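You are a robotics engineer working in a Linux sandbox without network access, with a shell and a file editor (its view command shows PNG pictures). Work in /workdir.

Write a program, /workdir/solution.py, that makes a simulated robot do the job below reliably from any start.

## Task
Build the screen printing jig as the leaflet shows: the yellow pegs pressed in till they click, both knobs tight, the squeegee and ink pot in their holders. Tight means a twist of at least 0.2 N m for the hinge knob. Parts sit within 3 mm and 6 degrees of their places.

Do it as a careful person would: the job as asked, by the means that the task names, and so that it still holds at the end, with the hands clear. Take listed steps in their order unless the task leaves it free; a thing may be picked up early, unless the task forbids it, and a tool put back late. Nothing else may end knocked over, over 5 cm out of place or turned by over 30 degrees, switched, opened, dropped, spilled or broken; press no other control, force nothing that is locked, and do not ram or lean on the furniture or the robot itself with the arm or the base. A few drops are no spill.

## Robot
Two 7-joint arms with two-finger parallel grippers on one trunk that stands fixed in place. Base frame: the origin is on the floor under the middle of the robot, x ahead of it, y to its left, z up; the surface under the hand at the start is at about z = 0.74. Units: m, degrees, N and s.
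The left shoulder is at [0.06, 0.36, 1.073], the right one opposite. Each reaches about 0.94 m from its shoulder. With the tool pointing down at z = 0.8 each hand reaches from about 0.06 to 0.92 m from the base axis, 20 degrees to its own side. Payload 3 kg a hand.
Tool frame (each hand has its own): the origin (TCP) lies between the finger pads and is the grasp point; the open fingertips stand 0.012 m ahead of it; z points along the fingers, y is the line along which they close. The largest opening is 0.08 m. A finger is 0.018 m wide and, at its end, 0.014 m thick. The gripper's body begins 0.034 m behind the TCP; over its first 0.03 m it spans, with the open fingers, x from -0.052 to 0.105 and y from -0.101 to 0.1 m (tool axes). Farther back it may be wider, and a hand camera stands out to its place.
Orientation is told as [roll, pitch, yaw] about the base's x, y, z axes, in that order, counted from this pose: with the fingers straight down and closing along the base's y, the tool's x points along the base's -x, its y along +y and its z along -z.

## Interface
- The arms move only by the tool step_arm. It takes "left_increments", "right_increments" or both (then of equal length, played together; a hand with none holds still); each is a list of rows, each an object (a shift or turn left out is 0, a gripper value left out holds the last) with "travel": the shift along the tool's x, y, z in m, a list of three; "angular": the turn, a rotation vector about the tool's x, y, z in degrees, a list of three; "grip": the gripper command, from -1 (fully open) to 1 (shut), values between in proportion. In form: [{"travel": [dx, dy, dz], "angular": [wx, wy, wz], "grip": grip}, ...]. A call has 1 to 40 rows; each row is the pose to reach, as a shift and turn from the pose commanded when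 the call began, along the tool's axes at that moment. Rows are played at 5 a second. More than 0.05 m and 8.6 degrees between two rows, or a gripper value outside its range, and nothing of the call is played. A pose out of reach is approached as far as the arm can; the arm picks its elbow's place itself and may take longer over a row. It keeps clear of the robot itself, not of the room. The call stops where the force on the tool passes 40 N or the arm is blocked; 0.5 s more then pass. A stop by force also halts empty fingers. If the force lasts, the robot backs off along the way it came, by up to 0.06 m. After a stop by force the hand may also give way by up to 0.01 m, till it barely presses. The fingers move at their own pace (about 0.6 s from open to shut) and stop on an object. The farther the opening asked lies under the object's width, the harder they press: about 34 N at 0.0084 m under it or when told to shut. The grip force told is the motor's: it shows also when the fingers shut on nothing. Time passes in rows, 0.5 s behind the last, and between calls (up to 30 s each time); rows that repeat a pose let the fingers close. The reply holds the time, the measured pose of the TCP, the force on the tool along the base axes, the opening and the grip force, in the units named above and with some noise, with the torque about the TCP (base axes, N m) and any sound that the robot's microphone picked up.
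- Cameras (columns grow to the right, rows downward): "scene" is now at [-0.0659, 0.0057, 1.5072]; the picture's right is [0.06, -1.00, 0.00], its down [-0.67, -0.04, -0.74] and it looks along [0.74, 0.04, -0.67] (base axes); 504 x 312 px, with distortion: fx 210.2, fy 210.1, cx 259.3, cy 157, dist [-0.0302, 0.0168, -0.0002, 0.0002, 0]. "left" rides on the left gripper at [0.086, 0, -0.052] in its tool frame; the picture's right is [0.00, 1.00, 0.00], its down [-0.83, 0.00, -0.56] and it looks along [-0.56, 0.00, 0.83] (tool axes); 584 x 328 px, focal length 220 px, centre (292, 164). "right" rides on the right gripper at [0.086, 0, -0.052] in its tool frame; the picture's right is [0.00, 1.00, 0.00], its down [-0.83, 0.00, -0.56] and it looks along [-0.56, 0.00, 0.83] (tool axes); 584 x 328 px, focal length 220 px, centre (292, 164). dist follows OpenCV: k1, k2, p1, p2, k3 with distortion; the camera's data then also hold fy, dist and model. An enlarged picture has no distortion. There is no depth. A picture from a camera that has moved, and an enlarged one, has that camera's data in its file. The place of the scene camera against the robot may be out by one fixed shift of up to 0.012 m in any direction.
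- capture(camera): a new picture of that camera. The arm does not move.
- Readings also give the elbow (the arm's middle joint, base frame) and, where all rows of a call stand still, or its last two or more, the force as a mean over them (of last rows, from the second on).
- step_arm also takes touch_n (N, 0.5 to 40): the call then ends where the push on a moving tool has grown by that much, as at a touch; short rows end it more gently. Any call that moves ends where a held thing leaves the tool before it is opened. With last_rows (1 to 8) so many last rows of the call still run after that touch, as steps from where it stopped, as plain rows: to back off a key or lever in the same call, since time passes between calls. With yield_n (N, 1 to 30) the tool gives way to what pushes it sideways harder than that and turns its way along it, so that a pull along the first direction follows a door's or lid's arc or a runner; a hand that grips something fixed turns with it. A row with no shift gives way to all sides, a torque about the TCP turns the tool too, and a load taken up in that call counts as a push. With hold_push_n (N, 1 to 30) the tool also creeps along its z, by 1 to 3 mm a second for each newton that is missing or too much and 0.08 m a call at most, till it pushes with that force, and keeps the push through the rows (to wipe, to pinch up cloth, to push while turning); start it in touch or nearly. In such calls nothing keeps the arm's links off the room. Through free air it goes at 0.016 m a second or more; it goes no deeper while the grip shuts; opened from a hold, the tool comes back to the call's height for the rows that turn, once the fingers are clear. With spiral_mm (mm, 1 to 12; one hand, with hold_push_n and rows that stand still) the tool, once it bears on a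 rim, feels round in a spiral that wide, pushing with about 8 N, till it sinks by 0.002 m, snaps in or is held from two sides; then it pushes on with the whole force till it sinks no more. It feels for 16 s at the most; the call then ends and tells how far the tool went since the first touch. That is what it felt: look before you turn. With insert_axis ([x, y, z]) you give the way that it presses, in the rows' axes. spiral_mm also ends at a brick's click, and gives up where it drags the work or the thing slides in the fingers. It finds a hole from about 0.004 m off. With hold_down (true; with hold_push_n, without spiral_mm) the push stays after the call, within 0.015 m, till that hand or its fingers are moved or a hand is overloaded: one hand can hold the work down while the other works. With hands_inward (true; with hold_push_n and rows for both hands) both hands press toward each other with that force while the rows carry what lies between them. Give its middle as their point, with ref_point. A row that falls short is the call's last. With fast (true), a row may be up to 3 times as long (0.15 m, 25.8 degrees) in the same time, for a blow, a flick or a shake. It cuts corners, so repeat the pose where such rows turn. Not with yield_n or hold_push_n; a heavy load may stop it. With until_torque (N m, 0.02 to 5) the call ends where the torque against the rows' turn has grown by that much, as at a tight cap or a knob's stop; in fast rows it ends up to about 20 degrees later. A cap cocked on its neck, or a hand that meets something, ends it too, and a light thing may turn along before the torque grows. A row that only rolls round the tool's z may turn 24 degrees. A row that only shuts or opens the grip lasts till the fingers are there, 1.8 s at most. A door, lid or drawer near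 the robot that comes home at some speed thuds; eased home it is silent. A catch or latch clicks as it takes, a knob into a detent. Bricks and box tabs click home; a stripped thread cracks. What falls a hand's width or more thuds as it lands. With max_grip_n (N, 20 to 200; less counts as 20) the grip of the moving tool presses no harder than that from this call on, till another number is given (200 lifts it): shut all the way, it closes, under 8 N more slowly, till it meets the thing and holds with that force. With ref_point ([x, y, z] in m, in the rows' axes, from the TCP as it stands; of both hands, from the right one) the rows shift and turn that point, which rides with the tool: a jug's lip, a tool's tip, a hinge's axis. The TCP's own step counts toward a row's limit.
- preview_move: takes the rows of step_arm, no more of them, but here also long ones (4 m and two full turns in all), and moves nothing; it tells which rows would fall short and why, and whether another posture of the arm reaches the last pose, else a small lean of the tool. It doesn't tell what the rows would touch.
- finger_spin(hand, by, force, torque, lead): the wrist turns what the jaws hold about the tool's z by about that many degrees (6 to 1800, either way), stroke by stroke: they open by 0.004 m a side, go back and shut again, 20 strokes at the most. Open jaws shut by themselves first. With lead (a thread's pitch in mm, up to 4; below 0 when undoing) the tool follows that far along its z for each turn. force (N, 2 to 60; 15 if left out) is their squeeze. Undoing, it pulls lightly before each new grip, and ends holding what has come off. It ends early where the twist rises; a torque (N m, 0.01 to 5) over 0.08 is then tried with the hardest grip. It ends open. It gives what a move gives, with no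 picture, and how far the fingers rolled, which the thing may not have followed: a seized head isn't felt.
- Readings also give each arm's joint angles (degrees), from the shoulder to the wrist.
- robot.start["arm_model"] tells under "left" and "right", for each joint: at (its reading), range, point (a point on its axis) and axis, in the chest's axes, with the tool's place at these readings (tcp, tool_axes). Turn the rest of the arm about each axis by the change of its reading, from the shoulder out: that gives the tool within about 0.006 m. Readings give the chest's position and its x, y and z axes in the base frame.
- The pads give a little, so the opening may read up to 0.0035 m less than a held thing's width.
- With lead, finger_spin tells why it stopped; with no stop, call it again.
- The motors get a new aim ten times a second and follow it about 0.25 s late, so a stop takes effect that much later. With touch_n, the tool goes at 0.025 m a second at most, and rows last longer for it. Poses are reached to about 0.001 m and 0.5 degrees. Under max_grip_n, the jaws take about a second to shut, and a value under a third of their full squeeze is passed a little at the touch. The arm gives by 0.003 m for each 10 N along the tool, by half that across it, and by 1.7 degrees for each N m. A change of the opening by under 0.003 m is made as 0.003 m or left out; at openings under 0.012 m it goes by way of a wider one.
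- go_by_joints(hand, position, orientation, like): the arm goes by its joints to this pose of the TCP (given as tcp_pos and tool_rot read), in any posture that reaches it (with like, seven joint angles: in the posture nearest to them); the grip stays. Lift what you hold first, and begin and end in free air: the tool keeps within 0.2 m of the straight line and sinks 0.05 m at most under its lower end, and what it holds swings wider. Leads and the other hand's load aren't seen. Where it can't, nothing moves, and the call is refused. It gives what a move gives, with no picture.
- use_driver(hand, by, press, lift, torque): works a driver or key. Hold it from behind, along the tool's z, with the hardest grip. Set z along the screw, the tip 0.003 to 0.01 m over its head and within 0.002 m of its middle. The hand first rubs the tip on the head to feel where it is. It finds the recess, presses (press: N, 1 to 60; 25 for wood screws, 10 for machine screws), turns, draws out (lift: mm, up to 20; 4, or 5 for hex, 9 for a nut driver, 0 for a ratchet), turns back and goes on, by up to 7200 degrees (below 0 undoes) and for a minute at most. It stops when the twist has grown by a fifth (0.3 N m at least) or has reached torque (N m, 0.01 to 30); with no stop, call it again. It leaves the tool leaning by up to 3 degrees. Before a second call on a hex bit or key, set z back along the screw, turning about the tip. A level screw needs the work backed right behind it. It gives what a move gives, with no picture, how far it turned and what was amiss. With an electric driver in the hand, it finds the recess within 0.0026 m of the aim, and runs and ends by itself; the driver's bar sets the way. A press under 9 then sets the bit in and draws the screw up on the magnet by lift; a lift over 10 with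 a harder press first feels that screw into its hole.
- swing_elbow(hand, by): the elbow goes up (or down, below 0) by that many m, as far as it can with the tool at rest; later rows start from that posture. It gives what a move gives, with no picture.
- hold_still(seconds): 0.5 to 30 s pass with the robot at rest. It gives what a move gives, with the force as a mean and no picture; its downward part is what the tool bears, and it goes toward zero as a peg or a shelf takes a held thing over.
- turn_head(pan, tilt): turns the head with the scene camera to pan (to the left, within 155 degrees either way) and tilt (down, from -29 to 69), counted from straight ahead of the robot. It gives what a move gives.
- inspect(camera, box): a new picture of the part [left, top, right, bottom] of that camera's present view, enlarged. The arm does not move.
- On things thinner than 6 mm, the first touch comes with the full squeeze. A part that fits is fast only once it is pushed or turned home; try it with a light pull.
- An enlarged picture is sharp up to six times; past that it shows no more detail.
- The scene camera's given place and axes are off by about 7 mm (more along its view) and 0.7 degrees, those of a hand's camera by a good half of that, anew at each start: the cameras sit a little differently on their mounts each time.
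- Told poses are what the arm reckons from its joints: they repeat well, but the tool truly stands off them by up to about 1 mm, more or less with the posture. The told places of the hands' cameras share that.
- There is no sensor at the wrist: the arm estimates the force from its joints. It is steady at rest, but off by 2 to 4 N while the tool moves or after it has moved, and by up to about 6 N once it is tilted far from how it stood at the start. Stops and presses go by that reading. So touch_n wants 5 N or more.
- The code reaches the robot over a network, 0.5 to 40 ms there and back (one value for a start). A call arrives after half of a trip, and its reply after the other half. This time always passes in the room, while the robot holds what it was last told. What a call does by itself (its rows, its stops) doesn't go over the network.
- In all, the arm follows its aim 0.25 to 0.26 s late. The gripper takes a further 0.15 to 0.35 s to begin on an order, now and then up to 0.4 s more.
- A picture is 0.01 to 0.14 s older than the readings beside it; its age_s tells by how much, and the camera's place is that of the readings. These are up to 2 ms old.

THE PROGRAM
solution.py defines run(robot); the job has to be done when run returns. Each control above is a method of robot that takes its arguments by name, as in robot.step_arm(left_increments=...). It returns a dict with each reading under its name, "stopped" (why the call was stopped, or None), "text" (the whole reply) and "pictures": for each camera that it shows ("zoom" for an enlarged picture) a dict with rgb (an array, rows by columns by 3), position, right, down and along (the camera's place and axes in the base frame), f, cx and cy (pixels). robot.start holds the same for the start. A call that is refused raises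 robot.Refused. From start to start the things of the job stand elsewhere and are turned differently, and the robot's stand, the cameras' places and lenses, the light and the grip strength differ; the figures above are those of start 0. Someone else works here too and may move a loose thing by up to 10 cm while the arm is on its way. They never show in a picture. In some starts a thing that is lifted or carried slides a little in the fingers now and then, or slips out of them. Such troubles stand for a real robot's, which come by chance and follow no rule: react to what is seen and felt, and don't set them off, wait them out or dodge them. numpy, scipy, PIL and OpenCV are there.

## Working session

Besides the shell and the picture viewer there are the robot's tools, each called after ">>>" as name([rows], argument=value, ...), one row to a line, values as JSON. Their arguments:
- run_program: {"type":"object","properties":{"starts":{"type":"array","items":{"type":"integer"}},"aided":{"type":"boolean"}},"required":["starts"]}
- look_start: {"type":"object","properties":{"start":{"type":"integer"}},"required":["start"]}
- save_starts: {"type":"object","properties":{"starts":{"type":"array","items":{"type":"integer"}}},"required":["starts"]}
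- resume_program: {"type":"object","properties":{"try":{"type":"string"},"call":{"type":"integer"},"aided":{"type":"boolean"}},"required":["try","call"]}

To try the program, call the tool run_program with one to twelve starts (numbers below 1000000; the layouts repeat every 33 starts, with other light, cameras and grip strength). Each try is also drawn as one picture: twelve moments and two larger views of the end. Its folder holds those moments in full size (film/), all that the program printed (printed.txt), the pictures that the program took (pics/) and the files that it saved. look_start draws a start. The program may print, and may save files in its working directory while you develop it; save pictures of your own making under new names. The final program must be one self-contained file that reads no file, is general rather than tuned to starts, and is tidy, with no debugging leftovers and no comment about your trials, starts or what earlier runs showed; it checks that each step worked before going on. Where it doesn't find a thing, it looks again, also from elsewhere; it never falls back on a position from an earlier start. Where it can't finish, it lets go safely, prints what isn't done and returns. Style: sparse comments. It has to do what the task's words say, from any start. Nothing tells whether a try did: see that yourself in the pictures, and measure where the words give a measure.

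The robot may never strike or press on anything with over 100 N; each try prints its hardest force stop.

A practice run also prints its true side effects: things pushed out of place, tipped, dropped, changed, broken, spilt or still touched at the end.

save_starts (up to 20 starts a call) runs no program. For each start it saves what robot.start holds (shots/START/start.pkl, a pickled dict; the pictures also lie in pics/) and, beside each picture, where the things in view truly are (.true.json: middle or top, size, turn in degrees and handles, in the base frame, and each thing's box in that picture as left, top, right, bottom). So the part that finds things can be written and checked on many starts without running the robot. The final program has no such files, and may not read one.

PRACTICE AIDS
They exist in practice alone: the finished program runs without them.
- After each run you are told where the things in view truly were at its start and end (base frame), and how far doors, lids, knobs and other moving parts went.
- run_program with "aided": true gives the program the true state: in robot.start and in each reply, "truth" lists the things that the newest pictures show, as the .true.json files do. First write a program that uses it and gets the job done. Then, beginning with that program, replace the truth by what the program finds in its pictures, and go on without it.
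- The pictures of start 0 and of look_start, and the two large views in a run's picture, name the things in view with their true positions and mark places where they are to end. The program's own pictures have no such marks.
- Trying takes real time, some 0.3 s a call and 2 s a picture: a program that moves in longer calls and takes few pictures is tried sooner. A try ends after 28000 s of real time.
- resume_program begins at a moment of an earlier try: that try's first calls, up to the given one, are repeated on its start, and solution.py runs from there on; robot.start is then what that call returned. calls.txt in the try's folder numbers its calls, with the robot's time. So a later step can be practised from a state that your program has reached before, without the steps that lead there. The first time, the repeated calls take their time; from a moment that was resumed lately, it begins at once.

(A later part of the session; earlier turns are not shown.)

```bash
cd /workdir; cat src/60_job.py
```

```text
# ---------------------------------------------------------------- handling parts

class Handling(Bench):
    def placings(self, kind, seat, relief):
        places = self.base.pose @ seat.pose @ kind.likenesses
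        return {arm: Access(arm, grasps_of(kind), places, relief, GAPS_TO_LEAVE, seat.drop) for arm in self.arms}

    def plan(self, thing, seat=None):
        relief = self.relief(thing)
        placings = seat and self.placings(thing.kind, seat, relief)
        plan = plan_for(thing, self.arms, relief, placings)
        if plan.route == "set down" and not self.free_places(plan.arm, Load(thing.kind, plan.grasp.inv(), plan.width), relief, 1):
            return plan_for(thing, self.arms, relief, placings, False)
        return plan

    def grip(self, arm, kind, pose, grasp, width):
        """Shuts the fingers on a part at a pose. They square and centre it as the planned grasp has it."""
        tool = pose.inv() @ arm.pose
        closing = grasp.R[:, 1]
        tool = Pose(tool.p + closing * (closing @ (grasp.p - tool.p)), align(tool.R[:, 1], closing) @ tool.R)
        arm.set_jaws(0)
        if not -4 * MM < arm.width - width < 2.5 * MM:
            raise Setback(f"the fingers did not get the {kind.name}")
        arm.load = Load(kind, tool.inv(), arm.width)

    def pick(self, thing, plan):
        arm, kind = plan.arm, thing.kind
        tool = plan.place @ plan.grasp
        up = unit(Z - tool.R[:, 1] * tool.R[2, 1])
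        top = max(thing.corners[:, 2].max() + 0.03 - tool.p[2], 0.04)
        self.travel(arm, tool.moved(top * up), self.relief(thing).opening(tool, plan.width))
        view = arm.look(thing.corners, margin=0.02)
        seen = refine([view], kind, plan.place, spread_of((1.5, 1.5, 0.3), 0.5, 2), self.things(thing))
        least, thing.tries = 0.65 * thing.score * 0.75 ** thing.tries, thing.tries + 1
        if seen.score < least or norm(seen.pose @ kind.corners - plan.place @ kind.corners).max() > 4 * MM:
            raise Setback(f"the {kind.name} is not where it was")
        tool = seen.pose @ plan.grasp
        self.mishaps.append(tool)
        if not (arm.feel(tool.moved((top - 0.018) * up), 4 * MM) and arm.feel(tool) or norm(arm.pose.p - tool.p) < 1.5 * MM):
            raise Setback(f"something is in the way of the fingers at the {kind.name}")
        self.grip(arm, kind, seen.pose, plan.grasp, plan.width)
        arm.load.origin = tool
        self.loose.remove(thing)
        arm.rise(0.006, 0.003)
        if not arm.rise(self.lift_needed(arm)):
            raise Setback(f"the {kind.name} does not come up")
        self.mishaps.pop()

    def lift_needed(self, arm):
        points = arm.load.pose @ arm.load.kind.skin
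        return max(0.015 - self.relief().clearance(stack([arm.aim]), points, 6)[0], 0.02)

    def look_at_load(self, arm):
        view = arm.look(arm.held.corners, margin=0.008)
        self.look_in_hand(arm, [view])
        return view

    def let_go(self, arm):
        """Opens a little and lifts the hand off. Returns the part as it was left."""
        thing, width = arm.held, arm.load.width + MM
        arm.load = None
        arm.set_jaws(min(self.relief().opening(arm.pose, round(width, 3)), width + 0.01))
        self.loose.append(thing)
        arm.rise(max(thing.corners[:, 2].max() + 0.03 - arm.aim.p[2], 0.04), 0.008)
        return thing

    def hand_over(self, giver, seat):
        """Passes the load to the other hand, in a grasp that suits the seat."""
        taker, kind, relief = self.other(giver), giver.load.kind, self.relief()
        grasps = grasps_of(kind)
        self.look_at_load(giver)
        near = Beside(grasps, giver.load.pose.inv(), round(giver.load.width + MM, 3))
        for index, _ in islice(ranked(grasps, self.placings(kind, seat, relief)[taker], near), 6):
            grasp, width = grasps.poses[index], grasps.widths[index]
            meeting = self.meeting(giver, taker, giver.load.pose @ grasp, relief)
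            if meeting:
                break
        else:
            raise Setback(f"the hands can't pass the {kind.name}")
        self.travel(giver, meeting)
        view = self.look_at_load(giver)
        back = Pose((0, 0, -0.045))
        try:
            self.travel_beside(taker, giver.held.pose @ grasp @ back, min(width + 0.01, WIDE_OPEN))
            giver.check_load()
            hands = [Thing(part, arm.pose) for arm in self.arms for part in (fingers(round(arm.width, 4)), BODY)]
            self.look_in_hand(giver, [view, taker.look(giver.held.corners, margin=0.01)], hands)
            pose = giver.held.pose
            if not taker.feel(pose @ grasp, 3 * MM) and norm(taker.pose.p - (pose @ grasp).p) > 2 * MM:
                raise Setback(f"the hands met over the {kind.name}")
            self.grip(taker, kind, pose, grasp, width)
        except Setback:
            self.withdraw(taker, width)
            raise
        width, giver.load = giver.load.width, None
        self.withdraw(giver, width)
        taker.check_load()
        return taker

    def withdraw(self, arm, width):
        """Opens a hand and takes it away from the other."""
        arm.set_jaws(width + 0.01)
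        arm.move(arm.aim @ Pose((0, 0, -0.03)), step=0.006)
        arm.move(arm.aim @ Pose((0, 0, -0.06)))
        self.park(arm)

    def travel_beside(self, arm, target, opening):
        """Brings a hand to a pose near the other hand, from its own side."""
        self.travel(arm, target.moved((0, 0.08 * arm.sign, 0.04)), opening, alone=False)
        if not arm.move(target, step=0.02):
            raise Setback(f"the {arm.side} arm was stopped on its way")

    def meeting(self, giver, taker, between, relief):
        """A pose of the giving hand at which the other can take up its pose relative to it."""
        a, b = Z, between.R[:, 2]
        across = unit(a - b) * -giver.sign
        up = unit(np.cross(np.cross(across, 1e-3 * X - a - b), across))
        frame = np.array([np.cross(across, up), across, up])
        turns = [turn(Z, yaw) @ turn(X, pitch) @ turn(Y, roll) @ frame
                 for yaw in (0, -20, 20) for pitch in (0, -8, 8) for roll in range(-180, 180, 20)]
        tools = Pose(np.tile([min(self.centre[0] - 0.07, 0.68), 0, self.table], (len(turns), 1)), turns)
        swept = np.vstack([BODY_POINTS, BODY_POINTS - 0.09 * Z])
        points = np.vstack([swept, between @ swept, giver.load.pose @ giver.load.kind.skin])
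        tools = tools.moved(np.outer(np.maximum(0.03 - relief.clearance(tools, points, 12), 0.09), Z))
        cost = giver.effort(tools, 100) + taker.effort(tools @ between, 100)
        return next((tools[k] for k in np.argsort(cost)[:3] if np.isfinite(cost[k]) and giver.can_reach(tools[k])), None)

    def poses_to_leave(self, arm, load, places, relief, drop):
        """The tool's poses that put a load at the places, and their costs."""
        tools = places @ load.pose.inv()
        cost = arm.effort(tools, 52)
        fit = np.isfinite(cost)
        cost[fit] += relief.crowding(tools[fit], round(load.width + MM, 3), GAPS_TO_LEAVE, drop)
        return tools, cost

    def free_places(self, arm, load, relief, count, shun=None):
        """Some different places on the trays where a hand can lay a load, with their costs."""
        kind, level = load.kind, self.table + TRAY_HEIGHT
        spots = np.vstack([tray.pose @ lattice((-0.135, -0.12, 0), (0.11, 0.12, 0), 0.02) for tray in self.trays.values()])
        turns = [turn(Z, yaw) @ lie @ turn(Z, spin) for yaw in range(0, 360, 18) for lie in kind.lies
                 for spin in (0, 90, 180, 270) if spin % (kind.period or 90) == 0 and (spin == 0 or abs(lie[2, 2]) < 0.5)]
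        turns = [R for R in turns if (R @ load.pose.R[2])[2] < -0.6]
        spots = spots[relief.height(spots, 12) < level + MM]
        if not len(turns) * len(spots):
            return []
        offsets = np.array([-R @ kind.middle - ((kind.corners - kind.middle) @ R[2]).min() * Z for R in turns])
        places = Pose((spots[:, None] + offsets).reshape(-1, 3), np.tile(turns, (len(spots), 1, 1)))
        places = places[np.isfinite(arm.effort(places @ load.pose.inv(), 52))]
        places = places[relief.clearance(places, kind.skin, 6) > -MM]
        places = places[relief.height(places @ kind.corners[::3]).min(1) > level - MM]
        tools = places @ load.pose.inv()
        cost = (arm.effort(tools, 52) + 4 * norm(tools.p - arm.aim.p) + 6 * np.abs(places.p[:, 1])
                + sum(relief.clearance(places, kind.skin, margin) < -MM for margin in (14, 24)))
        if shun:
            cost += 20 * ramp(norm(places @ kind.middle[None] - shun.middle)[:, 0], kind.radius + 0.12, 0)
        options = []
        for drop in (1.5 * MM, 9 * MM):  # the fingertips may stand out below a part that lay propped up
            for k in np.argsort(cost):
                if len(options) < count and not any(
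                        norm(places.p[k] - place.p) < 0.12 and norm(rotvec(places.R[k].T @ place.R)) < 50 for _, place in options):
                    if np.isfinite(self.poses_to_leave(arm, load, places[k:k + 1], relief, drop)[1][0]):
                        options.append((cost[k], places[k]))
            if options:
                break
        return options

    def set_down(self, arm, seat=None, shun=None):
        """Lays the load on a free place on a tray; if a seat is given, one from which it can be taken there."""
        kind, relief = arm.load.kind, self.relief()
        options = self.free_places(arm, arm.load, relief, 12 if seat else 1, shun)
        if not options and arm.load.origin:
            options = [(0, arm.load.origin @ arm.load.pose)]
        if not options:
            raise Setback(f"there is no room to set the {kind.name} down")
        if seat:
            placings = self.placings(kind, seat, relief)
            options = [(0.3 * cost + prospect(Thing(kind, place), self.arms, relief, placings), place) for cost, place in options]
        place = min(options, key=lambda option: option[0])[1]
        self.travel(arm, (place @ arm.load.pose.inv()).raised(0.03))
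        with suppress(Setback):
            self.look_at_load(arm)
        self.lay(arm, place @ arm.load.pose.inv())

    def lay(self, arm, tool):
        if arm.feel(tool.raised(0.005), 3 * MM):
            arm.feel(tool.raised(-0.003), 0.7 * MM, 5)
        self.let_go(arm)

    def pushers(self, thing, way, opening):
        """Tool poses with the fingertips just behind a thing, for pushing it a level way without wedging it down."""
        points, across = thing.pose @ thing.kind.skin, np.cross(Z, way)
        ahead = points[np.abs((points - thing.middle) @ across) < opening / 2 + 0.015]
        rear, low = (ahead @ way).min(), points[:, 2].min() + 2.5 * MM
        top = ahead[ahead @ way < rear + 4 * MM, 2].max()
        spots = thing.middle + way * (rear - thing.middle @ way - 0.017) + np.outer((0,) if opening else (0, -5, 5, -10, 10), MM * across)
        axes = [turn(across, lean) @ tool_axes(heading(way) + yaw)
                for yaw in range(0, 360, 180 if opening else 90) for lean in range(-20, 21, 5)]
        tools = stack([Pose(spot - FINGER_LENGTH * R[:, 2] - way * (0.012 * max(R[:, 2] @ -way, 0) + 0.006 * abs(R[:, 1] @ way)), R)
                       for spot in spots for R in axes if 0.018 * (R[:, 2] @ way) < max(top - low - MM, MM)])
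        return tools.moved(np.outer(low - (tools @ finger_points(opening, 0))[:, :, 2].min(1), Z))

    def push(self, arm, tool, stroke, opening, force=20):
        """Sets the fingertips down at a pose, and moves them by a level stroke. Returns how far they went."""
        self.travel(arm, tool.raised(0.05), opening)
        if not arm.feel(tool, 3 * MM):
            raise Setback("something is in the way of the fingers")
        arm.feel(tool.moved(stroke), 4 * MM, force)
        moved = arm.pose.p - tool.p
        arm.move(arm.aim.moved(-0.008 * unit(stroke)), step=0.004)
        arm.rise(0.05)
        return moved

    def draggers(self, thing):
        """Tool poses with a fingertip's corner on a part that lies flat; on an edge the fingers would slip."""
        kind, face, size = thing.kind, thing.face, np.ptp(thing.kind.corners, axis=0)
        spots = kind.middle + size * (face / 2 + (face == 0) * grid(*[(-0.27, 0, 0.27)] * 3))
        spots = np.unique(spots[kind.shape.holds(spots - MM * face, 0)], axis=0)
        if not kind.period or not len(spots) or size @ np.abs(face) > 1.2 * size.min():
            return None
        axes = [tool_axes(yaw, (roll, lean)) for yaw in range(0, 360, 30) for roll in (-8, 8) for lean in (-38, -24, -10, 10, 24, 38)]
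        tips = [min(finger_points(0, 0) @ R.T, key=lambda point: point[2]) for R in axes]
        tools = stack([Pose(spot - tip, R) for spot in thing.pose @ spots for R, tip in zip(axes, tips)])
        return self.handiest(tools, thing)

    def rollers(self, thing, shift):
        """Tool poses with the flat of the fingertips on a round part that lies, and behind it as far as it is to roll."""
        top = np.r_[(thing.pose @ thing.kind.core.mean(0))[:2], thing.corners[:, 2].max() + FINGER_LENGTH]
        tools = stack([Pose(top - R @ offset, R) for R in turn(Z, np.arange(0, 360, 15)) @ DOWN
                       for offset in lattice((-7 * MM, -12 * MM, 0), (7 * MM, 12 * MM, 0), 4 * MM)])
        return self.handiest(tools[(np.abs(tools.inv() @ (top - shift)[None])[:, 0, :2] < (8.5 * MM, 13.5 * MM)).all(1)], thing)

    def handiest(self, tools, thing):
        cost = np.minimum(*(arm.effort(tools) for arm in self.arms)) + self.relief(thing).crowding(tools, 0, (0,))
        return tools[np.argsort(cost)[:120]]

    def drag(self, arm, tool, stroke, depth):
        """Bears on a part with the shut fingertips and takes it along; a round one rolls."""
        self.travel(arm, tool.raised(0.04), 0)
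        if arm.feel(tool.raised(0.006), 3 * MM) and not arm.feel(tool.raised(-0.004), 0.6 * MM, 5):
            arm.move(arm.aim.raised(-depth), arm.aim.moved(stroke - depth * Z), step=2 * MM)
        arm.rise(0.004 + depth, MM)
        arm.rise(0.05)

    def shoves(self, thing, placings):
        """Ways to push, drag or roll a part elsewhere: cost, deed and the part's expected shift."""
        relief, kind = self.relief(thing), thing.kind
        solid = self.relief(thing, *(room for room in self.furniture if room.kind is BEHIND_TRAYS))
        opening = round(float(np.clip(kind.radius - 0.02, 0, 0.05)), 3)
        shrunk = kind.middle + (kind.skin - kind.middle) * (1 - 3 * MM / np.ptp(kind.corners, axis=0))

        def stays_up(shift):
            if solid.height(thing.middle) > self.table + MM:
                return solid.height(thing.middle + shift) > self.table + MM
            return (np.abs(thing.middle + shift - self.centre)[:2] < (TRAY_TO_EDGE - 0.03, 0.48)).all()

        def options(deed, tools, stroke, shift, opening, start, *arguments):
            places = slid(thing, shift)
            if solid.clearance(places, shrunk, 0).min() > -1.5 * MM and stays_up(shift):
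< truncated lines 261-377 >
...place, self.jig(seat))

    def press_home(self, thing, seat):
        """Presses on a part's top with shut fingers. Returns the arm."""
        kind, place = thing.kind, self.place_of(thing, seat)
        above = kind.skin[norm(kind.skin[:, :2]) < 0.012]
        spot = place @ (above[:, 2].max() * Z)
        tools = stack([Pose(spot - FINGER_LENGTH * R[:, 2], R)
                       for yaw in range(0, 360, 15) for lean in (0, 10, 20) for R in [tool_axes(yaw, (0, lean))]])
        crowding = self.relief(thing).crowding(tools.raised(2 * MM), 0, (0,))
        cost, arm = min(((arm.effort(tools) + crowding, arm) for arm in self.arms), key=lambda option: option[0].min())
        if np.isinf(cost.min()):
            raise Setback(f"the {kind.name} can't be pressed home")
        tool = tools[cost.argmin()]
        self.travel(arm, tool.raised(seat.entry + 0.02), 0)
        if not arm.feel(tool.raised(-2 * MM), 1.5 * MM, 6):
            self.clicked |= arm.press(FIRM_PUSH if kind in PUSH_FITS else LIGHT_PUSH) or arm.pose.p[2] < tool.p[2] + 0.5 * MM
        arm.rise(0.04)
        arm.set_jaws(WIDE_OPEN)
        return arm

    def secure(self, arm, thing, seat):
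        """Counts a part as mounted once it is home, pressing it there if need be."""
        kind = thing.kind
        if kind is PEG and not self.clicked or not self.sits(arm, thing, seat):
            arm = self.press_home(thing, seat)
            if kind is PEG and not self.clicked or not self.sits(arm, thing, seat):
                raise Setback(f"the {kind.name} is not home in its seat")
        self.mount(thing, seat)

    def mount(self, thing, seat):
        self.loose.remove(thing)
        self.mounted[seat] = thing.kind, self.base.pose.inv() @ self.place_of(thing, seat)

    def deliver(self, arm, seat, route):
        if route == "hand over":
            arm = self.hand_over(arm, seat)
        if route == "set down":
            self.set_down(arm, seat)
        elif not self.seat(arm, seat):
            self.set_down(arm, seat)
            self.look_at_base(arm)

    def unload(self, arm):
        """Puts down what a hand still holds."""
        for _ in range(2):
            if arm.holding:
                with suppress(*TROUBLES):
                    arm.rise(self.lift_needed(arm))
                    self.set_down(arm)
        if arm.holding:
            with suppress(Setback):
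                arm.feel(arm.aim.raised(self.table - arm.held.corners[:, 2].min()))
                self.let_go(arm)

    def recover(self):
        """Empties the hands and lifts them clear."""
        for arm in self.arms:
            arm.aim = arm.pose
        for arm in self.arms:
            self.unload(arm)
            if arm.load:
                self.last_seen[arm.load.kind], arm.load = arm.held.middle, None
            if arm.aim.p[2] < self.table + 0.12:
                arm.set_jaws(max(arm.width + 0.008, 0.02))
                arm.rise(0.05, 0.008)
        if self.trays:
            with suppress(*TROUBLES):
                self.look_at_base(self.nearer(self.base.pose.p))

    def persist(self, action, *arguments, tries=8):
        """Repeats an action after setbacks."""
        for left in range(tries, 0, -1):
            try:
                return action(*arguments)
            except TROUBLES as trouble:
                print(f"Setback: {trouble}.")
                self.recover()
                if left == 1:
                    raise

    def free_seats(self, kind):
        return [seat for seat in STEPS[kind] if seat not in self.mounted]

    def next_pair(self, kind):
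        """A loose part of the kind and a free seat for it."""
        def distance(thing, seat):
            return norm(self.base.pose @ seat.pose.p - self.nearer(thing.middle).shoulder)

        seats = self.free_seats(kind)
        if self.missing(kind) and (kind in self.last_seen or not any(thing.kind is kind for thing in self.loose)):
            self.search(kind, self.last_seen.pop(kind, None))
        things = sorted((thing for thing in self.loose if thing.kind is kind), key=lambda thing: not self.over_base(thing))
        if kind is PEG:
            return min(things, key=lambda thing: min(self.plan(thing, seats[0]).cost, 99) - 99 * self.over_base(thing)), seats[0]
        order = min((seats, seats[::-1]), key=lambda order: sum(distance(*pair) ** 4 for pair in zip(things, order)))
        return things[0], order[0]

    def over_base(self, thing, shift=0.0):
        """Whether a thing lies on the base, or in its way if that is slid nearer by a shift."""
        return any((np.abs(self.base.pose.inv() @ (thing.middle + d * X))[:2] < (0.125, 0.12)).all() for d in np.linspace(0, shift, 3))

    def seat_under(self, thing):
        """The free seat that a part is in, or on its way into."""
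        for seat in self.free_seats(thing.kind):
            error = self.place_of(thing, seat).inv() @ thing.pose
            if norm(error.p[:2]) < 2.5 * MM and error.p[2] < seat.entry - MM and norm(rotvec(error.R)[:2]) < 15:
                return seat
        return None

    def confirm(self, thing):
        seen = self.examine(thing)
        if not seen:
            self.last_seen[thing.kind] = thing.middle
            raise Setback(f"the {thing.kind.name} has gone from its place")
        return seen

    def mount_one(self, kind):
        thing, seat = self.next_pair(kind)
        thing = self.confirm(thing)
        entered = self.seat_under(thing)
        if entered and kind is KNOB:
            return self.mount(thing, entered)
        if entered and (kind is PEG or entered not in self.pressed):
            self.pressed.add(entered)
            self.clicked = False
            return self.secure(self.nearer(thing.middle), thing, entered)
        self.pressed.clear()
        plan = self.plan(thing, seat)
        self.detours = self.detours + 1 if plan.route == "set down" else 0
        if not plan.route or self.detours > 2:
            self.detours = 0
            return self.make_room(thing, seat)
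        self.pick(thing, plan)
        self.deliver(plan.arm, seat, plan.route)

    def put_aside(self, thing, shun):
        """Takes a part out of another thing's way."""
        self.laid_aside.append(thing.kind)
        thing = self.confirm(thing)
        plan = self.plan(thing)
        if not plan.route:
            return self.make_room(thing, None)
        self.pick(thing, plan)
        self.set_down(plan.arm, None, shun)

    def make_room(self, thing, seat):
        """Helps a part that can't be grasped, by moving it or a neighbour; if no one move does, neighbours go first."""
        placings = seat and self.placings(thing.kind, seat, self.relief(thing))
        self.dead_ends.append(thing.middle)
        options = [(cost + 4 * (cost > STUCK) * (norm(self.dead_ends - thing.middle - shift) < 0.015).sum(), deed, shift)
                   for cost, deed, shift in self.shoves(thing, placings)]
        for other in self.loose:
            gap = norm((other.pose @ other.kind.skin)[::4, None, :2] - (thing.pose @ thing.kind.skin)[::4, :2]).min()
            if other is not thing and gap < 0.09:
                cost = prospect(thing, self.arms, self.relief(thing, other), placings)
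                cost = (cost if cost < STUCK else STUCK + 100 * gap) + 3 * self.laid_aside.count(other.kind)
                cost += min(0.5 * self.plan(other).cost, 12 if seat else np.inf)
                options.append((cost, partial(self.put_aside, other, thing), np.zeros(3)))
        cost, deed, shift = min(options, key=lambda option: option[0], default=(np.inf, None, None))
        if np.isinf(cost):
            raise Setback(f"the {thing.kind.name} can't be grasped")
        deed()
        thing.pose = thing.pose.moved(shift)

    def knob_stretch(self, base):
        return max(min(arm.stretch(Pose(base @ seat.pose.p + 0.01 * Z, DOWN)) for arm in self.arms) for seat in STEPS[KNOB])

    def draw_base_near(self, overhang):
        """Pulls the base by a pin till upright hands reach both knobs, or it stands out so far over the table's edge."""
        edge = np.median([self.home.p[0] + 0.01, *(tray.pose.p[0] for tray in self.trays.values())]) - TRAY_TO_EDGE
        pulls = np.arange(0, max(self.base.corners[:, 0].min() - edge + overhang, MM), 2 * MM)
        pull = next((pull for pull in pulls if self.knob_stretch(self.base.pose.moved(-pull * X)) < 0.69), pulls[-1])
        for _ in range(6):
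            for thing in [thing for thing in self.loose if self.over_base(thing, pull)][:1]:
                self.put_aside(thing, self.base)
        if pull < 0.012:
            return
        tools = stack([Pose(pin - R @ (FINGER_LENGTH * Z) + (MM + 0.009 * np.sin(np.radians(abs(lean)))) * Z, R)
                       for pin in self.base.pose @ PINS for yaw in (-90, 90) for lean in range(-20, 21, 5)
                       for R in [tool_axes(yaw, (0, lean))]])
        arm, relief = self.nearer(self.base.pose.p), self.relief()
        cost = (arm.effort(tools) + relief.crowding(tools.raised(0.5 * MM), 0.014, (3 * MM,))
                + 40 * np.abs(tools.p[:, 1] - self.base.pose.p[1]) + 4 * tools.p[:, 0])
        if np.isinf(cost.min()):
            raise Setback("the base's pin is out of reach")
        grasp = self.base.pose.inv() @ tools[cost.argmin()]
        self.travel(arm, (self.base.pose @ grasp).raised(0.05), relief.opening(tools[cost.argmin()].raised(MM), 0.014))
        self.follow_base([arm.look(self.base.corners)])
        if arm.feel((self.base.pose @ grasp).raised(0.012), 4 * MM):
            arm.feel(self.base.pose @ grasp, MM)
        opening, start, before = arm.width, arm.pose.p, self.base.pose.p[0]
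        arm.set_jaws(0)
        if abs(arm.width - 0.0075) < 0.003:
            arm.move(arm.aim.moved(-pull * X), step=0.004)
        self.base.pose = self.base.pose.moved((arm.pose.p - start) * (1, 1, 0))
        arm.set_jaws(opening)
        arm.rise(0.05)
        self.look_at_base(arm)
        if before - self.base.pose.p[0] < pull - 0.01:
            raise Setback("the base did not come along")

    def put_base_back(self):
        """Pushes the base back to where it stood, by its near edge."""
        stroke = (self.home.p - self.base.pose.p) * (1, 1, 0)
        if norm(stroke) < 0.02:
            return
        way, arm = unit(stroke), self.nearer(self.base.pose.p)
        tools = self.pushers(self.base, way, WIDE_OPEN)
        cost = (arm.effort(tools) + self.relief().crowding(tools, WIDE_OPEN, (0,))
                + self.relief(self.base).crowding(tools.moved(0.008 * way), WIDE_OPEN, (0,)))
        if np.isinf(cost.min()):
            raise Setback("there is no room to push the base back")
        moved = self.push(arm, tools[cost.argmin()], stroke + 0.01 * way, WIDE_OPEN, 35)
        self.base.pose = self.base.pose.moved(max(moved @ way - 0.008, 0) * way)
        self.look_at_base(arm)
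        if norm(self.home.p - self.base.pose.p) > 0.02:
            raise Setback("the base is not back in its place")

    def tighten(self, seat):
        """Runs a knob down its post till it is tight."""
        grip = self.mounted[seat][1].p + 0.0215 * Z
        arm = self.nearer(self.base.pose @ grip)
        self.travel(arm, arm.upright_at(self.base.pose @ grip).raised(0.04), 0.04)
        self.follow_base([arm.look(self.base.corners)])
        if not arm.feel(arm.upright_at(self.base.pose @ grip)):
            raise Setback("the fingers don't get round the knob")
        for _ in range(4):
            reply = self.link.call("finger_spin", hand=arm.side, by=1080, lead=1, force=30, torque=KNOB_TORQUE)
            arm.aim = arm.pose
            slipped_at = re.search(r"at about ([\d.]+) N m", reply["text"])
            tight = "torque asked" in reply["text"] or bool(slipped_at) and float(slipped_at[1]) > 0.8 * KNOB_TORQUE
            if tight:
                break
        arm.set_jaws(0.04)
        arm.rise(0.04)
        knob = Thing(KNOB, self.base.pose @ seat.pose)
        if not self.sits(arm, knob, seat, KNOB_TRAVEL):
            self.unmount(seat)
            raise Setback("the knob has not run down its post")
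        self.mounted[seat] = KNOB, seat.pose.raised(-KNOB_TRAVEL)
        if not tight:
            raise Setback("the knob is not tight")
        self.tight.add(seat)

    def unmount(self, seat):
        """Counts a part as loose again."""
        kind, pose = self.mounted.pop(seat)
        self.loose.append(Thing(kind, self.base.pose @ pose))

    def check(self):
        """Looks the jig over for parts that have come out of their holders."""
        arm = self.nearer(self.base.pose.p)
        self.look_at_base(arm)
        for seat, (kind, pose) in list(self.mounted.items()):
            if kind in (POT, SQUEEGEE) and not self.sits(arm, Thing(kind, self.base.pose @ pose), seat):
                self.unmount(seat)

    def prepare(self):
        def from_changing_sides(action, *arguments):
            swings = iter((0, 30, -30, 15, -15, 45, -45, 0))
            self.persist(lambda: action(*arguments, next(swings)))

        from_changing_sides(self.find_base)
        self.home = self.base.pose
        for arm in self.arms[::-1]:
            from_changing_sides(self.stock_up, arm)
        self.persist(self.draw_base_near, 0)

    def work_on(self, kind):
        """Does the next thing that a step of the leaflet needs."""
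        for seat in STEPS[KNOB]:
            if seat in self.mounted and seat not in self.tight:
                return self.tighten(seat)
        return self.mount_one(kind)

    def undone(self, kind):
        return sum(seat not in (self.tight if kind is KNOB else self.mounted) for seat in STEPS[kind])

    def step(self, kind):
        if kind is PLATEN and self.undone(kind) and self.knob_stretch(self.base.pose) > 0.697:
            self.persist(self.draw_base_near, SAFE_OVERHANG)
        for _ in range(6 + 6 * len(STEPS[kind])):
            if self.undone(kind):
                self.persist(self.work_on, kind)
        if self.undone(kind):
            raise Setback(f"the {kind.name} does not get into its seat")

    def build(self):
        if not self.trays:
            self.prepare()
        for _ in range(2):
            if any(map(self.undone, STEPS)):
                for kind in STEPS:
                    self.step(kind)
                self.persist(self.put_base_back)
                self.persist(self.check)

    def leave(self):
        for arm in self.arms:
            with suppress(*TROUBLES):
                self.unload(arm)
                self.park(arm)
        undone = [f"{self.undone(kind)} {kind.name}" for kind in STEPS if self.undone(kind)]
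        print("Not done: " + ", ".join(undone) + "." if undone else "The jig is built.")


def run(robot):
    job = Job(robot)
    try:
        job.build()
    except TROUBLES as trouble:
        print(f"Stopped: {trouble}.")
    job.leave()
```

```bash
cd /workdir; cat src/15_parts.py; wc -l runs/038_start63/calls.txt; ls runs/038_start63/pics | wc -l; ls runs/038_start63/film; cat dev/build.sh
```

```text
# ---------------------------------------------------------------- the things of the job (mm)

YELLOW, RED, ORANGE, BRASS, STEEL, BLACK, DARK, WHITE, BLUE, GREEN, PURPLE, TEAL, WOOD = range(13)
MIRRORING = (BRASS, STEEL)
UPRIGHT, ON_SIDE, OVERTURNED = turn(X, np.array([0, 90, 180]))
BASE_HEIGHT = 15 * MM
TRAY_HEIGHT = 8.3 * MM
TRAY_TO_EDGE = 215 * MM  # from a tray's middle to the table's near edge
SAFE_OVERHANG = 17 * MM  # the base's feet are then still on the table


class Kind:
    """A shape with its symmetry about z (0: round), the ways it can lie, the rolls about x that look alike,
    and its pinches: closing axis, middle along that axis, width and cost."""

    def __init__(self, name, shape, period=360, lies=(UPRIGHT,), twins=(), pinches=()):
        self.name, self.shape, self.period, self.lies, self.twins, self.pinches = name, shape, period, lies, twins, pinches
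        self.corners = np.vstack(list(shape.hulls()))
        self.middle = (self.corners.min(0) + self.corners.max(0)) / 2
        self.radius = norm(self.corners - self.middle).max()
        self.tolerance = max(self.radius / 14, MM)
        self.colours = set(shape.colours[:1]) | set(shape.colours) - {BLACK, DARK, STEEL}
        self.likenesses = spins(np.arange(0, 360, period or 22.5))

    @cached_property
    def core(self):
        inside = grid(*np.linspace(self.corners.min(0), self.corners.max(0), 15)[1:-1].T)
        return inside[self.shape.holds(inside, 0)]

    @cached_property
    def skin(self):
        return self.shape.skin(max(self.radius / 14, 3 * MM))


class Thing:
    def __init__(self, kind, pose, score=1.0, evidence=0.0):
        self.kind, self.pose, self.score, self.evidence = kind, pose, score, evidence
        self.tries = 0  # at picking it up

    @property
    def middle(self):
        return self.pose @ self.kind.middle

    @property
    def corners(self):
        return self.pose @ self.kind.corners

    @property
    def face(self):
        """The direction in its own frame that is up if it lies flat."""
        up = self.pose.R[2]
        if self.kind.period == 0 and abs(up[2]) < 0.5:
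            return unit(up * (1, 1, 0))
        return np.sign(up) * (np.abs(up) == np.abs(up).max())


class Seat:
    """Where a part belongs on the base, and from how far above that it has to come straight down."""

    def __init__(self, x, y, z, entry, yaw=0):
        self.pose, self.entry = flat(x * MM, y * MM, z * MM, yaw), entry * MM
        self.drop = min(0.4 * self.entry, 6 * MM)  # from this high it may be let go


def add_slot(shape, x, y, colour):
    for side in (-1, 1):
        shape.box(x + side * np.array([3.75, 10.75]), (y - 41.7, y + 41.7), (0, 22), colour, weight=0.7)
        shape.box((x - 3.75, x + 3.75), y + side * np.array([36, 41.7]), (0, 22), weight=0.3)
    return shape


def base_shape():
    shape = Shape(5).box((-120, 120), (-115, 115), (-12, 0), weight=0.8).paint(TEAL, grid((-110, -35, 40, 110), (-60, 60, 105), 0))
    add_slot(shape, 105, 0, BLACK).paint(BLACK, circle(18.4, 8) + (-80, -91, 8))
    shape.rod((-80, -91, 0), (-80, -91, 8), 19.8, bevel=1, weight=0.6)
    for x, y in ((17, 36.5), (-63, 36.5), (-88.5, 0), (-108, 0)):
        shape.rim((x, y, 0), 3.45)
    for x in (15, -60):
        shape.rod((x, 0, 0), (x, 0, 7.5), 3.9, weight=0)
    for y in (-85, 85):
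        shape.rod((53, y, 0), (53, y, 35), 3, weight=0.3, ends=()).rod((97, y, 0), (97, y, 48), 3, weight=0.3, ends=())
    return shape


def stud_shape(radius, length, colour):
    return Shape(2).rod((0, 0, 0), (0, 0, 9), 3.5, colour, 1, ends=(-1,)).rod((0, 0, 9), (0, 0, 9 + length), radius, colour, 0.7)


def bar_shape(height, colour):
    shape = Shape()
    if colour == STEEL:
        shape.box((-33, 33), (-11, 11), (0, 11), weight=0.5).paint(STEEL, grid((-28, -12, 12, 28), (-6, 6), 0), -Z)
        shape.box((-33, -6.5), (-11, 11), (11, height), STEEL).box((6.5, 33), (-11, 11), (11, height), STEEL)
        for z, normal in ((0, -Z), (height, Z)):
            shape.paint(DARK, grid((-23, -21, 21, 23), (-1, 1), z), normal)
    else:
        shape.box((-33, 33), (-11, 11), (0, height), colour)
    for centre in grid((-22, 22), 0, (0, height)):
        shape.rim(centre, 3.5)
    return shape


def knob_shape():
    shape = Shape(2.5).rod((0, 0, 0), (0, 0, 7), 8, BLACK, ends=(-1,), weight=0.6).rod((0, 0, 7), (0, 0, 19), 14.2, BLACK, 1)
    return shape.rim((0, 0, 19), 3.3).rim((0, 0, 0), 3.3)


def platen_shape():
    return Shape(4).box((-57, 57), (-28, 28), (0, 10), weight=0.5).box((-57, 57), (-28, 28), (10, 14), WHITE)


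def screen_shape():
    shape = Shape(6).box((-176, -29), (-51, 51), (1, 2), weight=0).paint(PURPLE, grid((-160, -130, -75, -45), (-34, 34), 2))
    for xs in ((-190, -176), (-29, -15)):
        shape.box(xs, (-65, 65), (0, 16))
    for side in (-1, 1):
        shape.box((-176, -29), (51 * side, 65 * side), (0, 16)).box((-15, 7), (60 * side, 72 * side), (2, 13), weight=0.6)
    return shape.rod((0, -95, 7), (0, 95, 7), 4).paint(STEEL, grid(0, (-40, -20, 20, 40), 11))


def squeegee_shape():
    shape = Shape(3.5).box((-35, 35), (-3, 3), (0, 20), GREEN, 1.2).box((-36, 36), (-9, 9), (19.8, 55), WOOD, 4.1)
    return shape.paint(WOOD, grid((-24, -12, 0, 12, 24), (-2, 2), 55))


def pot_shape():
    shape = Shape().rod((0, 0, 0), (0, 0, 32), 16, bevel=1, ends=(-1,)).rod((0, 0, 32), (0, 0, 44), 16.5, WHITE, 1)
    return shape.paint(BLUE, circle(16) + 4 * Z, circle(1)).paint(BLUE, circle(9, 8), -Z)


def tray_shape(rests, rack):
    shape = Shape(5).box((-164.7, 164.7), (-144.7, 144.7), (-8.3, 0)).paint(WOOD, grid((-150, -60, 60, 150), (-130, 0, 130), 0))
    for x, y, _ in grid((-140, -91), rests, 0):
        shape.box((x - 2.5, x + 2.5), (y - 13.3, y + 13.3), (0, 8))
    if rack:
        add_slot(shape.box((-33, -7), (-58, 128), (0, 12)), 70, 60, None)
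        for y in (-40, 10, 60, 110):
            shape.rim((-20, y, 12), 4)
    return shape


def leaflet_room():
    shape = Shape(99)
    for k in range(9):
        shape.box((17 * k, 200), (-340, 340), (0, 30 * k + 30))
    return shape


def bar_pinches(height):
    return (Y, 0, 22, 0), (X, 0, 66, 0.7), (Z, height / 2, height, 0.5)


def stud_pinches(radius, length):
    return (Y, 0, 2 * radius, 0), (Y, 0, 7, 0.2), (Z, (9 + length) / 2, 9 + length, 0.5)


ANY_WAY = UPRIGHT, ON_SIDE, OVERTURNED
BASE = Kind("base", base_shape())
PEG = Kind("peg", stud_shape(7, 15, YELLOW), 0, ANY_WAY, (180,), stud_pinches(7, 15))
BUMPER = Kind("bumper", stud_shape(8, 17, RED), 0, ANY_WAY, (180,), stud_pinches(8, 17))
PLATEN = Kind("platen", platen_shape(), 180, pinches=[(Y, 0, 56, 0)])
SHIM = Kind("shim", bar_shape(8, ORANGE), 180, ANY_WAY[:2], pinches=bar_pinches(8))
BLOCK = Kind("block", bar_shape(22, STEEL), 180, ANY_WAY, (90, 180, 270), bar_pinches(22))
SCREEN = Kind("screen", screen_shape(), pinches=[(Y, 58, 14, 0), (Y, -58, 14, 0), (X, -22, 14, 0.3), (X, -183, 14, 0.5)])
KEEPER = Kind("keeper", bar_shape(6, BRASS), 180, ANY_WAY[:2], pinches=bar_pinches(6))
KNOB = Kind("knob", knob_shape(), 0, ANY_WAY, (180,), [(Y, 0, 28, 0), (Y, 0, 16, 0.5), (Z, 9.5, 19, 0.5)])
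POT = Kind("ink pot", pot_shape(), 0, ANY_WAY, (180,), [(Y, 0, 32.4, 0), (Z, 22, 44, 0.5)])
SQUEEGEE = Kind("squeegee", squeegee_shape(), 180, ANY_WAY, pinches=[(Y, 0, 18, 0), (X, 0, 72, 0.7)])
PARTS = SCREEN, PLATEN, POT, SHIM, KEEPER, PEG, BUMPER, KNOB, SQUEEGEE, BLOCK

TRAYS = {"left": Kind("tray", tray_shape((8, 114), False)), "right": Kind("tray", tray_shape((-56, 50), True))}
STOCK = {"left": [SCREEN, POT, SHIM, KEEPER, KNOB, BLOCK],
         "right": [PLATEN, SHIM, KEEPER, PEG, PEG, PEG, BUMPER, KNOB, SQUEEGEE, BLOCK]}
BIN_RIM = Kind("rim", Shape(8).box((-150, 150), (0, 4), (-1, 0)))
BIN = Kind("bin", Shape(99).box((-200, 320), (-2, 70), (-60, 1)).box((-200, 320), (70, 330), (-60, 60)))
BEHIND_TRAYS = Kind("leaflet", leaflet_room())

STEPS = {
    PEG: [Seat(17, 36.5, -9, 9), Seat(-63, 36.5, -9, 9), Seat(-88.5, 0, -9, 9)],
    BUMPER: [Seat(-108, 0, -9, 9)],
    PLATEN: [Seat(-22.5, 0, 0, 8)],
    SHIM: [Seat(75, y, 0, 48) for y in (-85, 85)],
    BLOCK: [Seat(75, y, 8, 40) for y in (-85, 85)],
    SCREEN: [Seat(75, 0, 16, 11)],
    KEEPER: [Seat(75, y, 30, 18) for y in (-85, 85)],
    KNOB: [Seat(97, y, 42, 6) for y in (-85, 85)],
    POT: [Seat(-80, -91, 0, 8)],
    SQUEEGEE: [Seat(105, 0, 2, 20, 90)],
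}
KNOB_TRAVEL, KNOB_TORQUE = 6 * MM, 0.35
PUSH_FITS, FIRM_PUSH, LIGHT_PUSH = (PEG, BUMPER), 31, 14
PINS = np.array([(15, 0, 0), (-60, 0, 0)]) * MM
724 runs/038_start63/calls.txt
424
00_0s.png
01_33s.png
02_74s.png
03_153s.png
04_224s.png
05_321s.png
06_498s.png
07_692s.png
08_907s.png
09_1124s.png
10_1334s.png
11_1550s.png
#!/bin/bash
# dev/build.sh [dev files]: development build ; dev/build.sh --final : clean build
cd /workdir
if [ "$1" == "--final" ]; then cat src/*.py | grep -v 'DEBUG' > solution.py
else cat src/*.py dev/trace.py "$@" dev/harness.py > solution.py; fi
python3 -m py_compile solution.py && python3 -m pyflakes solution.py 2>/dev/null
wc -l solution.py
```

```bash
cd /workdir; sed -n 258,380p src/60_job.py
```

```text
        def options(deed, tools, stroke, shift, opening, start, *arguments):
            places = slid(thing, shift)
            if solid.clearance(places, shrunk, 0).min() > -1.5 * MM and stays_up(shift):
                cost = start + np.mean([relief.crowding(tools.moved(share * stroke), opening, (0,)) for share in np.linspace(0, 1, 6)], 0)
                efforts = {arm: np.maximum(arm.effort(tools), arm.effort(tools.moved(stroke))) for arm in self.arms}
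                arm = min(self.arms, key=lambda arm: (cost + efforts[arm]).min())
                cost += efforts[arm]
                if np.isfinite(cost.min()):
                    yield (cost.min() + prospect(Thing(kind, places[-1]), self.arms, relief, placings),
                           partial(deed, arm, tools[cost.argmin()], stroke, *arguments), shift)

        whole, on_top = self.relief(), self.draggers(thing)
        own, straight = heading(thing.pose.R[:, 0 if kind.period else 2]), heading(self.base.pose.R[:, 0])
        for way in turn(Z, np.r_[own + np.arange(0, 360, 45), straight + np.arange(0, 360, 90)]) @ X:
            behind = self.pushers(thing, way, opening)
            start = whole.crowding(behind.raised(MM), opening, (0,)) + 100 * np.abs((behind.p - thing.middle) @ np.cross(Z, way))
            for length in (0.025, 0.055):
                yield from options(self.push, behind, way * (length + 0.008), way * length, opening, start, opening)
            for length in (0.018, 0.04, 0.07, 0.11) if on_top else ():
                yield from options(self.drag, on_top, way * length, way * length, 0, 0.5, 3 * MM)
        if kind.period == 0 and abs(thing.pose.R[2, 2]) < 0.3:
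            for shift in np.outer((14, -14, 7, -7, 3.5, -3.5), MM * unit(np.cross(Z, thing.pose.R[:, 2]))):
                tools = self.rollers(thing, shift)
                off_centre = 100 * norm((tools.p - thing.middle + shift / 2)[:, :2])
                yield from options(self.drag, tools, 2 * shift, shift, 0, off_centre + 0.01 / norm(shift), MM)


# ---------------------------------------------------------------- the job

class Job(Handling):
    def line_up(self, arm, seat):
        """From just above the seat, the tool's pose that has the load in it."""
        kind = arm.load.kind
        for _ in range(3):
            places = self.base.pose @ seat.pose @ kind.likenesses
            tools, cost = self.poses_to_leave(arm, arm.load, places, self.relief(), seat.drop + MM)
            if np.isinf(cost.min()):
                return None
            cost += norm(rotvec(arm.aim.R.T @ tools.R)) / 400
            self.travel(arm, tools[cost.argmin()].raised(seat.entry + 0.018))
            views = [arm.look(np.vstack([arm.held.corners, self.base.pose @ seat.pose @ kind.corners]), margin=0.008),
                     arm.look(self.base.corners)]
            self.look_in_hand(arm, views[:1])
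            self.follow_base(views, [arm.held])
            tools = self.base.pose @ seat.pose @ kind.likenesses @ arm.load.pose.inv()
            tool = tools[norm(rotvec(arm.aim.R.T @ tools.R)).argmin()]
            if norm((tool.p - arm.aim.p)[:2]) < 0.008 and norm(rotvec(arm.aim.R.T @ tool.R)) < 5:
                return tool
        return None

    def insert(self, arm, seat, tool):
        """Lowers the load into its seat. Returns whether it is far enough in to be let go."""
        def left():
            return arm.pose.p[2] - tool.p[2]

        room = self.relief().headroom(stack([tool]), round(arm.load.width + MM, 3), GAPS_TO_LEAVE[0])[0]
        end = -np.clip(room, -seat.drop - MM, 2 * MM)
        if arm.load.kind is SQUEEGEE:
            return self.dip(arm, tool, seat.entry, end)
        arm.move(tool.raised(seat.entry + 0.007), step=0.004)
        arm.feel(tool.raised(end), MM, 6)
        if left() > seat.entry - 1.4 * MM:
            self.clicked = arm.grope()
        if left() > seat.entry - 1.2 * MM:
            return False
        if arm.load.kind in PUSH_FITS:
            self.clicked = self.clicked or arm.press(min(FIRM_PUSH, 0.8 * arm.read("finger_force")), tool.p[2] - 3 * MM)
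        elif left() > max(end, 0) + 1.5 * MM:
            arm.press(LIGHT_PUSH, tool.p[2] + end, 4 * MM)
        return True

    def dip(self, arm, tool, rim, end):
        """Leads the blade into its slot by one corner, and draws that to the slot's end so that the other can't catch."""
        def tilted(way, tilt, height, ahead=0.0, aside=0.0):
            across = np.cross(Z, way)
            return tool.turned(turn(across, tilt), blade.p + 0.035 * way).moved(height * Z + ahead * way + aside * across)

        blade, inside = tool @ arm.load.pose, rim - 5 * MM
        way = min((blade.R[:, 0], -blade.R[:, 0]), key=lambda way: arm.effort(tilted(way, 8, rim), 60))
        for aside in (0, 1.2 * MM, -1.2 * MM):
            arm.move(tilted(way, 8, rim + 6 * MM, -2.5 * MM, aside), step=0.004)
            if arm.feel(tilted(way, 8, inside, -2.5 * MM, aside), MM, 6):
                arm.move(*(tilted(way, tilt, inside, ahead * MM, aside) for tilt, ahead in ((8, 2), (0, 2), (0, 0))), step=MM)
                arm.feel(tilted(way, 0, end, 0, aside), MM, 8)
                return arm.pose.p[2] < tool.p[2] + end + 4 * MM
        return False

    def seat(self, arm, seat):
        """Puts the load in its seat. Returns False if this grasp does not allow that."""
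        self.clicked = False
        for _ in range(3):
            tool = self.line_up(arm, seat)
            if not tool:
                return False
            if self.insert(arm, seat, tool):
                self.secure(arm, self.let_go(arm), seat)
                return True
            arm.rise(tool.p[2] + seat.entry + 0.018 - arm.aim.p[2], 0.004)
        return False

    def place_of(self, thing, seat):
        places = self.base.pose @ seat.pose @ thing.kind.likenesses
        return places[norm(rotvec(thing.pose.R.T @ places.R)).argmin()]

    def shown_at(self, views, kind, place, others):
        """Whether the views show a part at a place."""
        seen = refine(views, kind, place, spread_of((0.7, 0.7, 2), 1.5, 1.5), others)
        return seen.score > 0.4 and norm(seen.middle - place @ kind.middle) < 2.2 * MM and angle(seen.pose.R[:, 2], Z) < 5

    def sits(self, arm, thing, seat, sunk=0.0):
        """Whether a new look, or else one from another side, shows a part in its seat."""
        kind = thing.kind
        views = [arm.look(self.place_of(thing, seat) @ kind.corners, margin=0.025), arm.look(self.base.corners)]
        self.follow_base(views)
        place = self.place_of(thing, seat).raised(-sunk)
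        if self.shown_at(views[:1], kind, place, self.jig(seat)):
            return True
        views = [self.view_from(arm, place @ kind.middle, kind.radius + 0.04, 0.17 + kind.radius * 0.7, side_on, 25)
                 for side_on in (-50, 50)]
        return self.shown_at(views, kind, place, self.jig(seat))

    def press_home(self, thing, seat):
        """Presses on a part's top with shut fingers. Returns the arm."""
```

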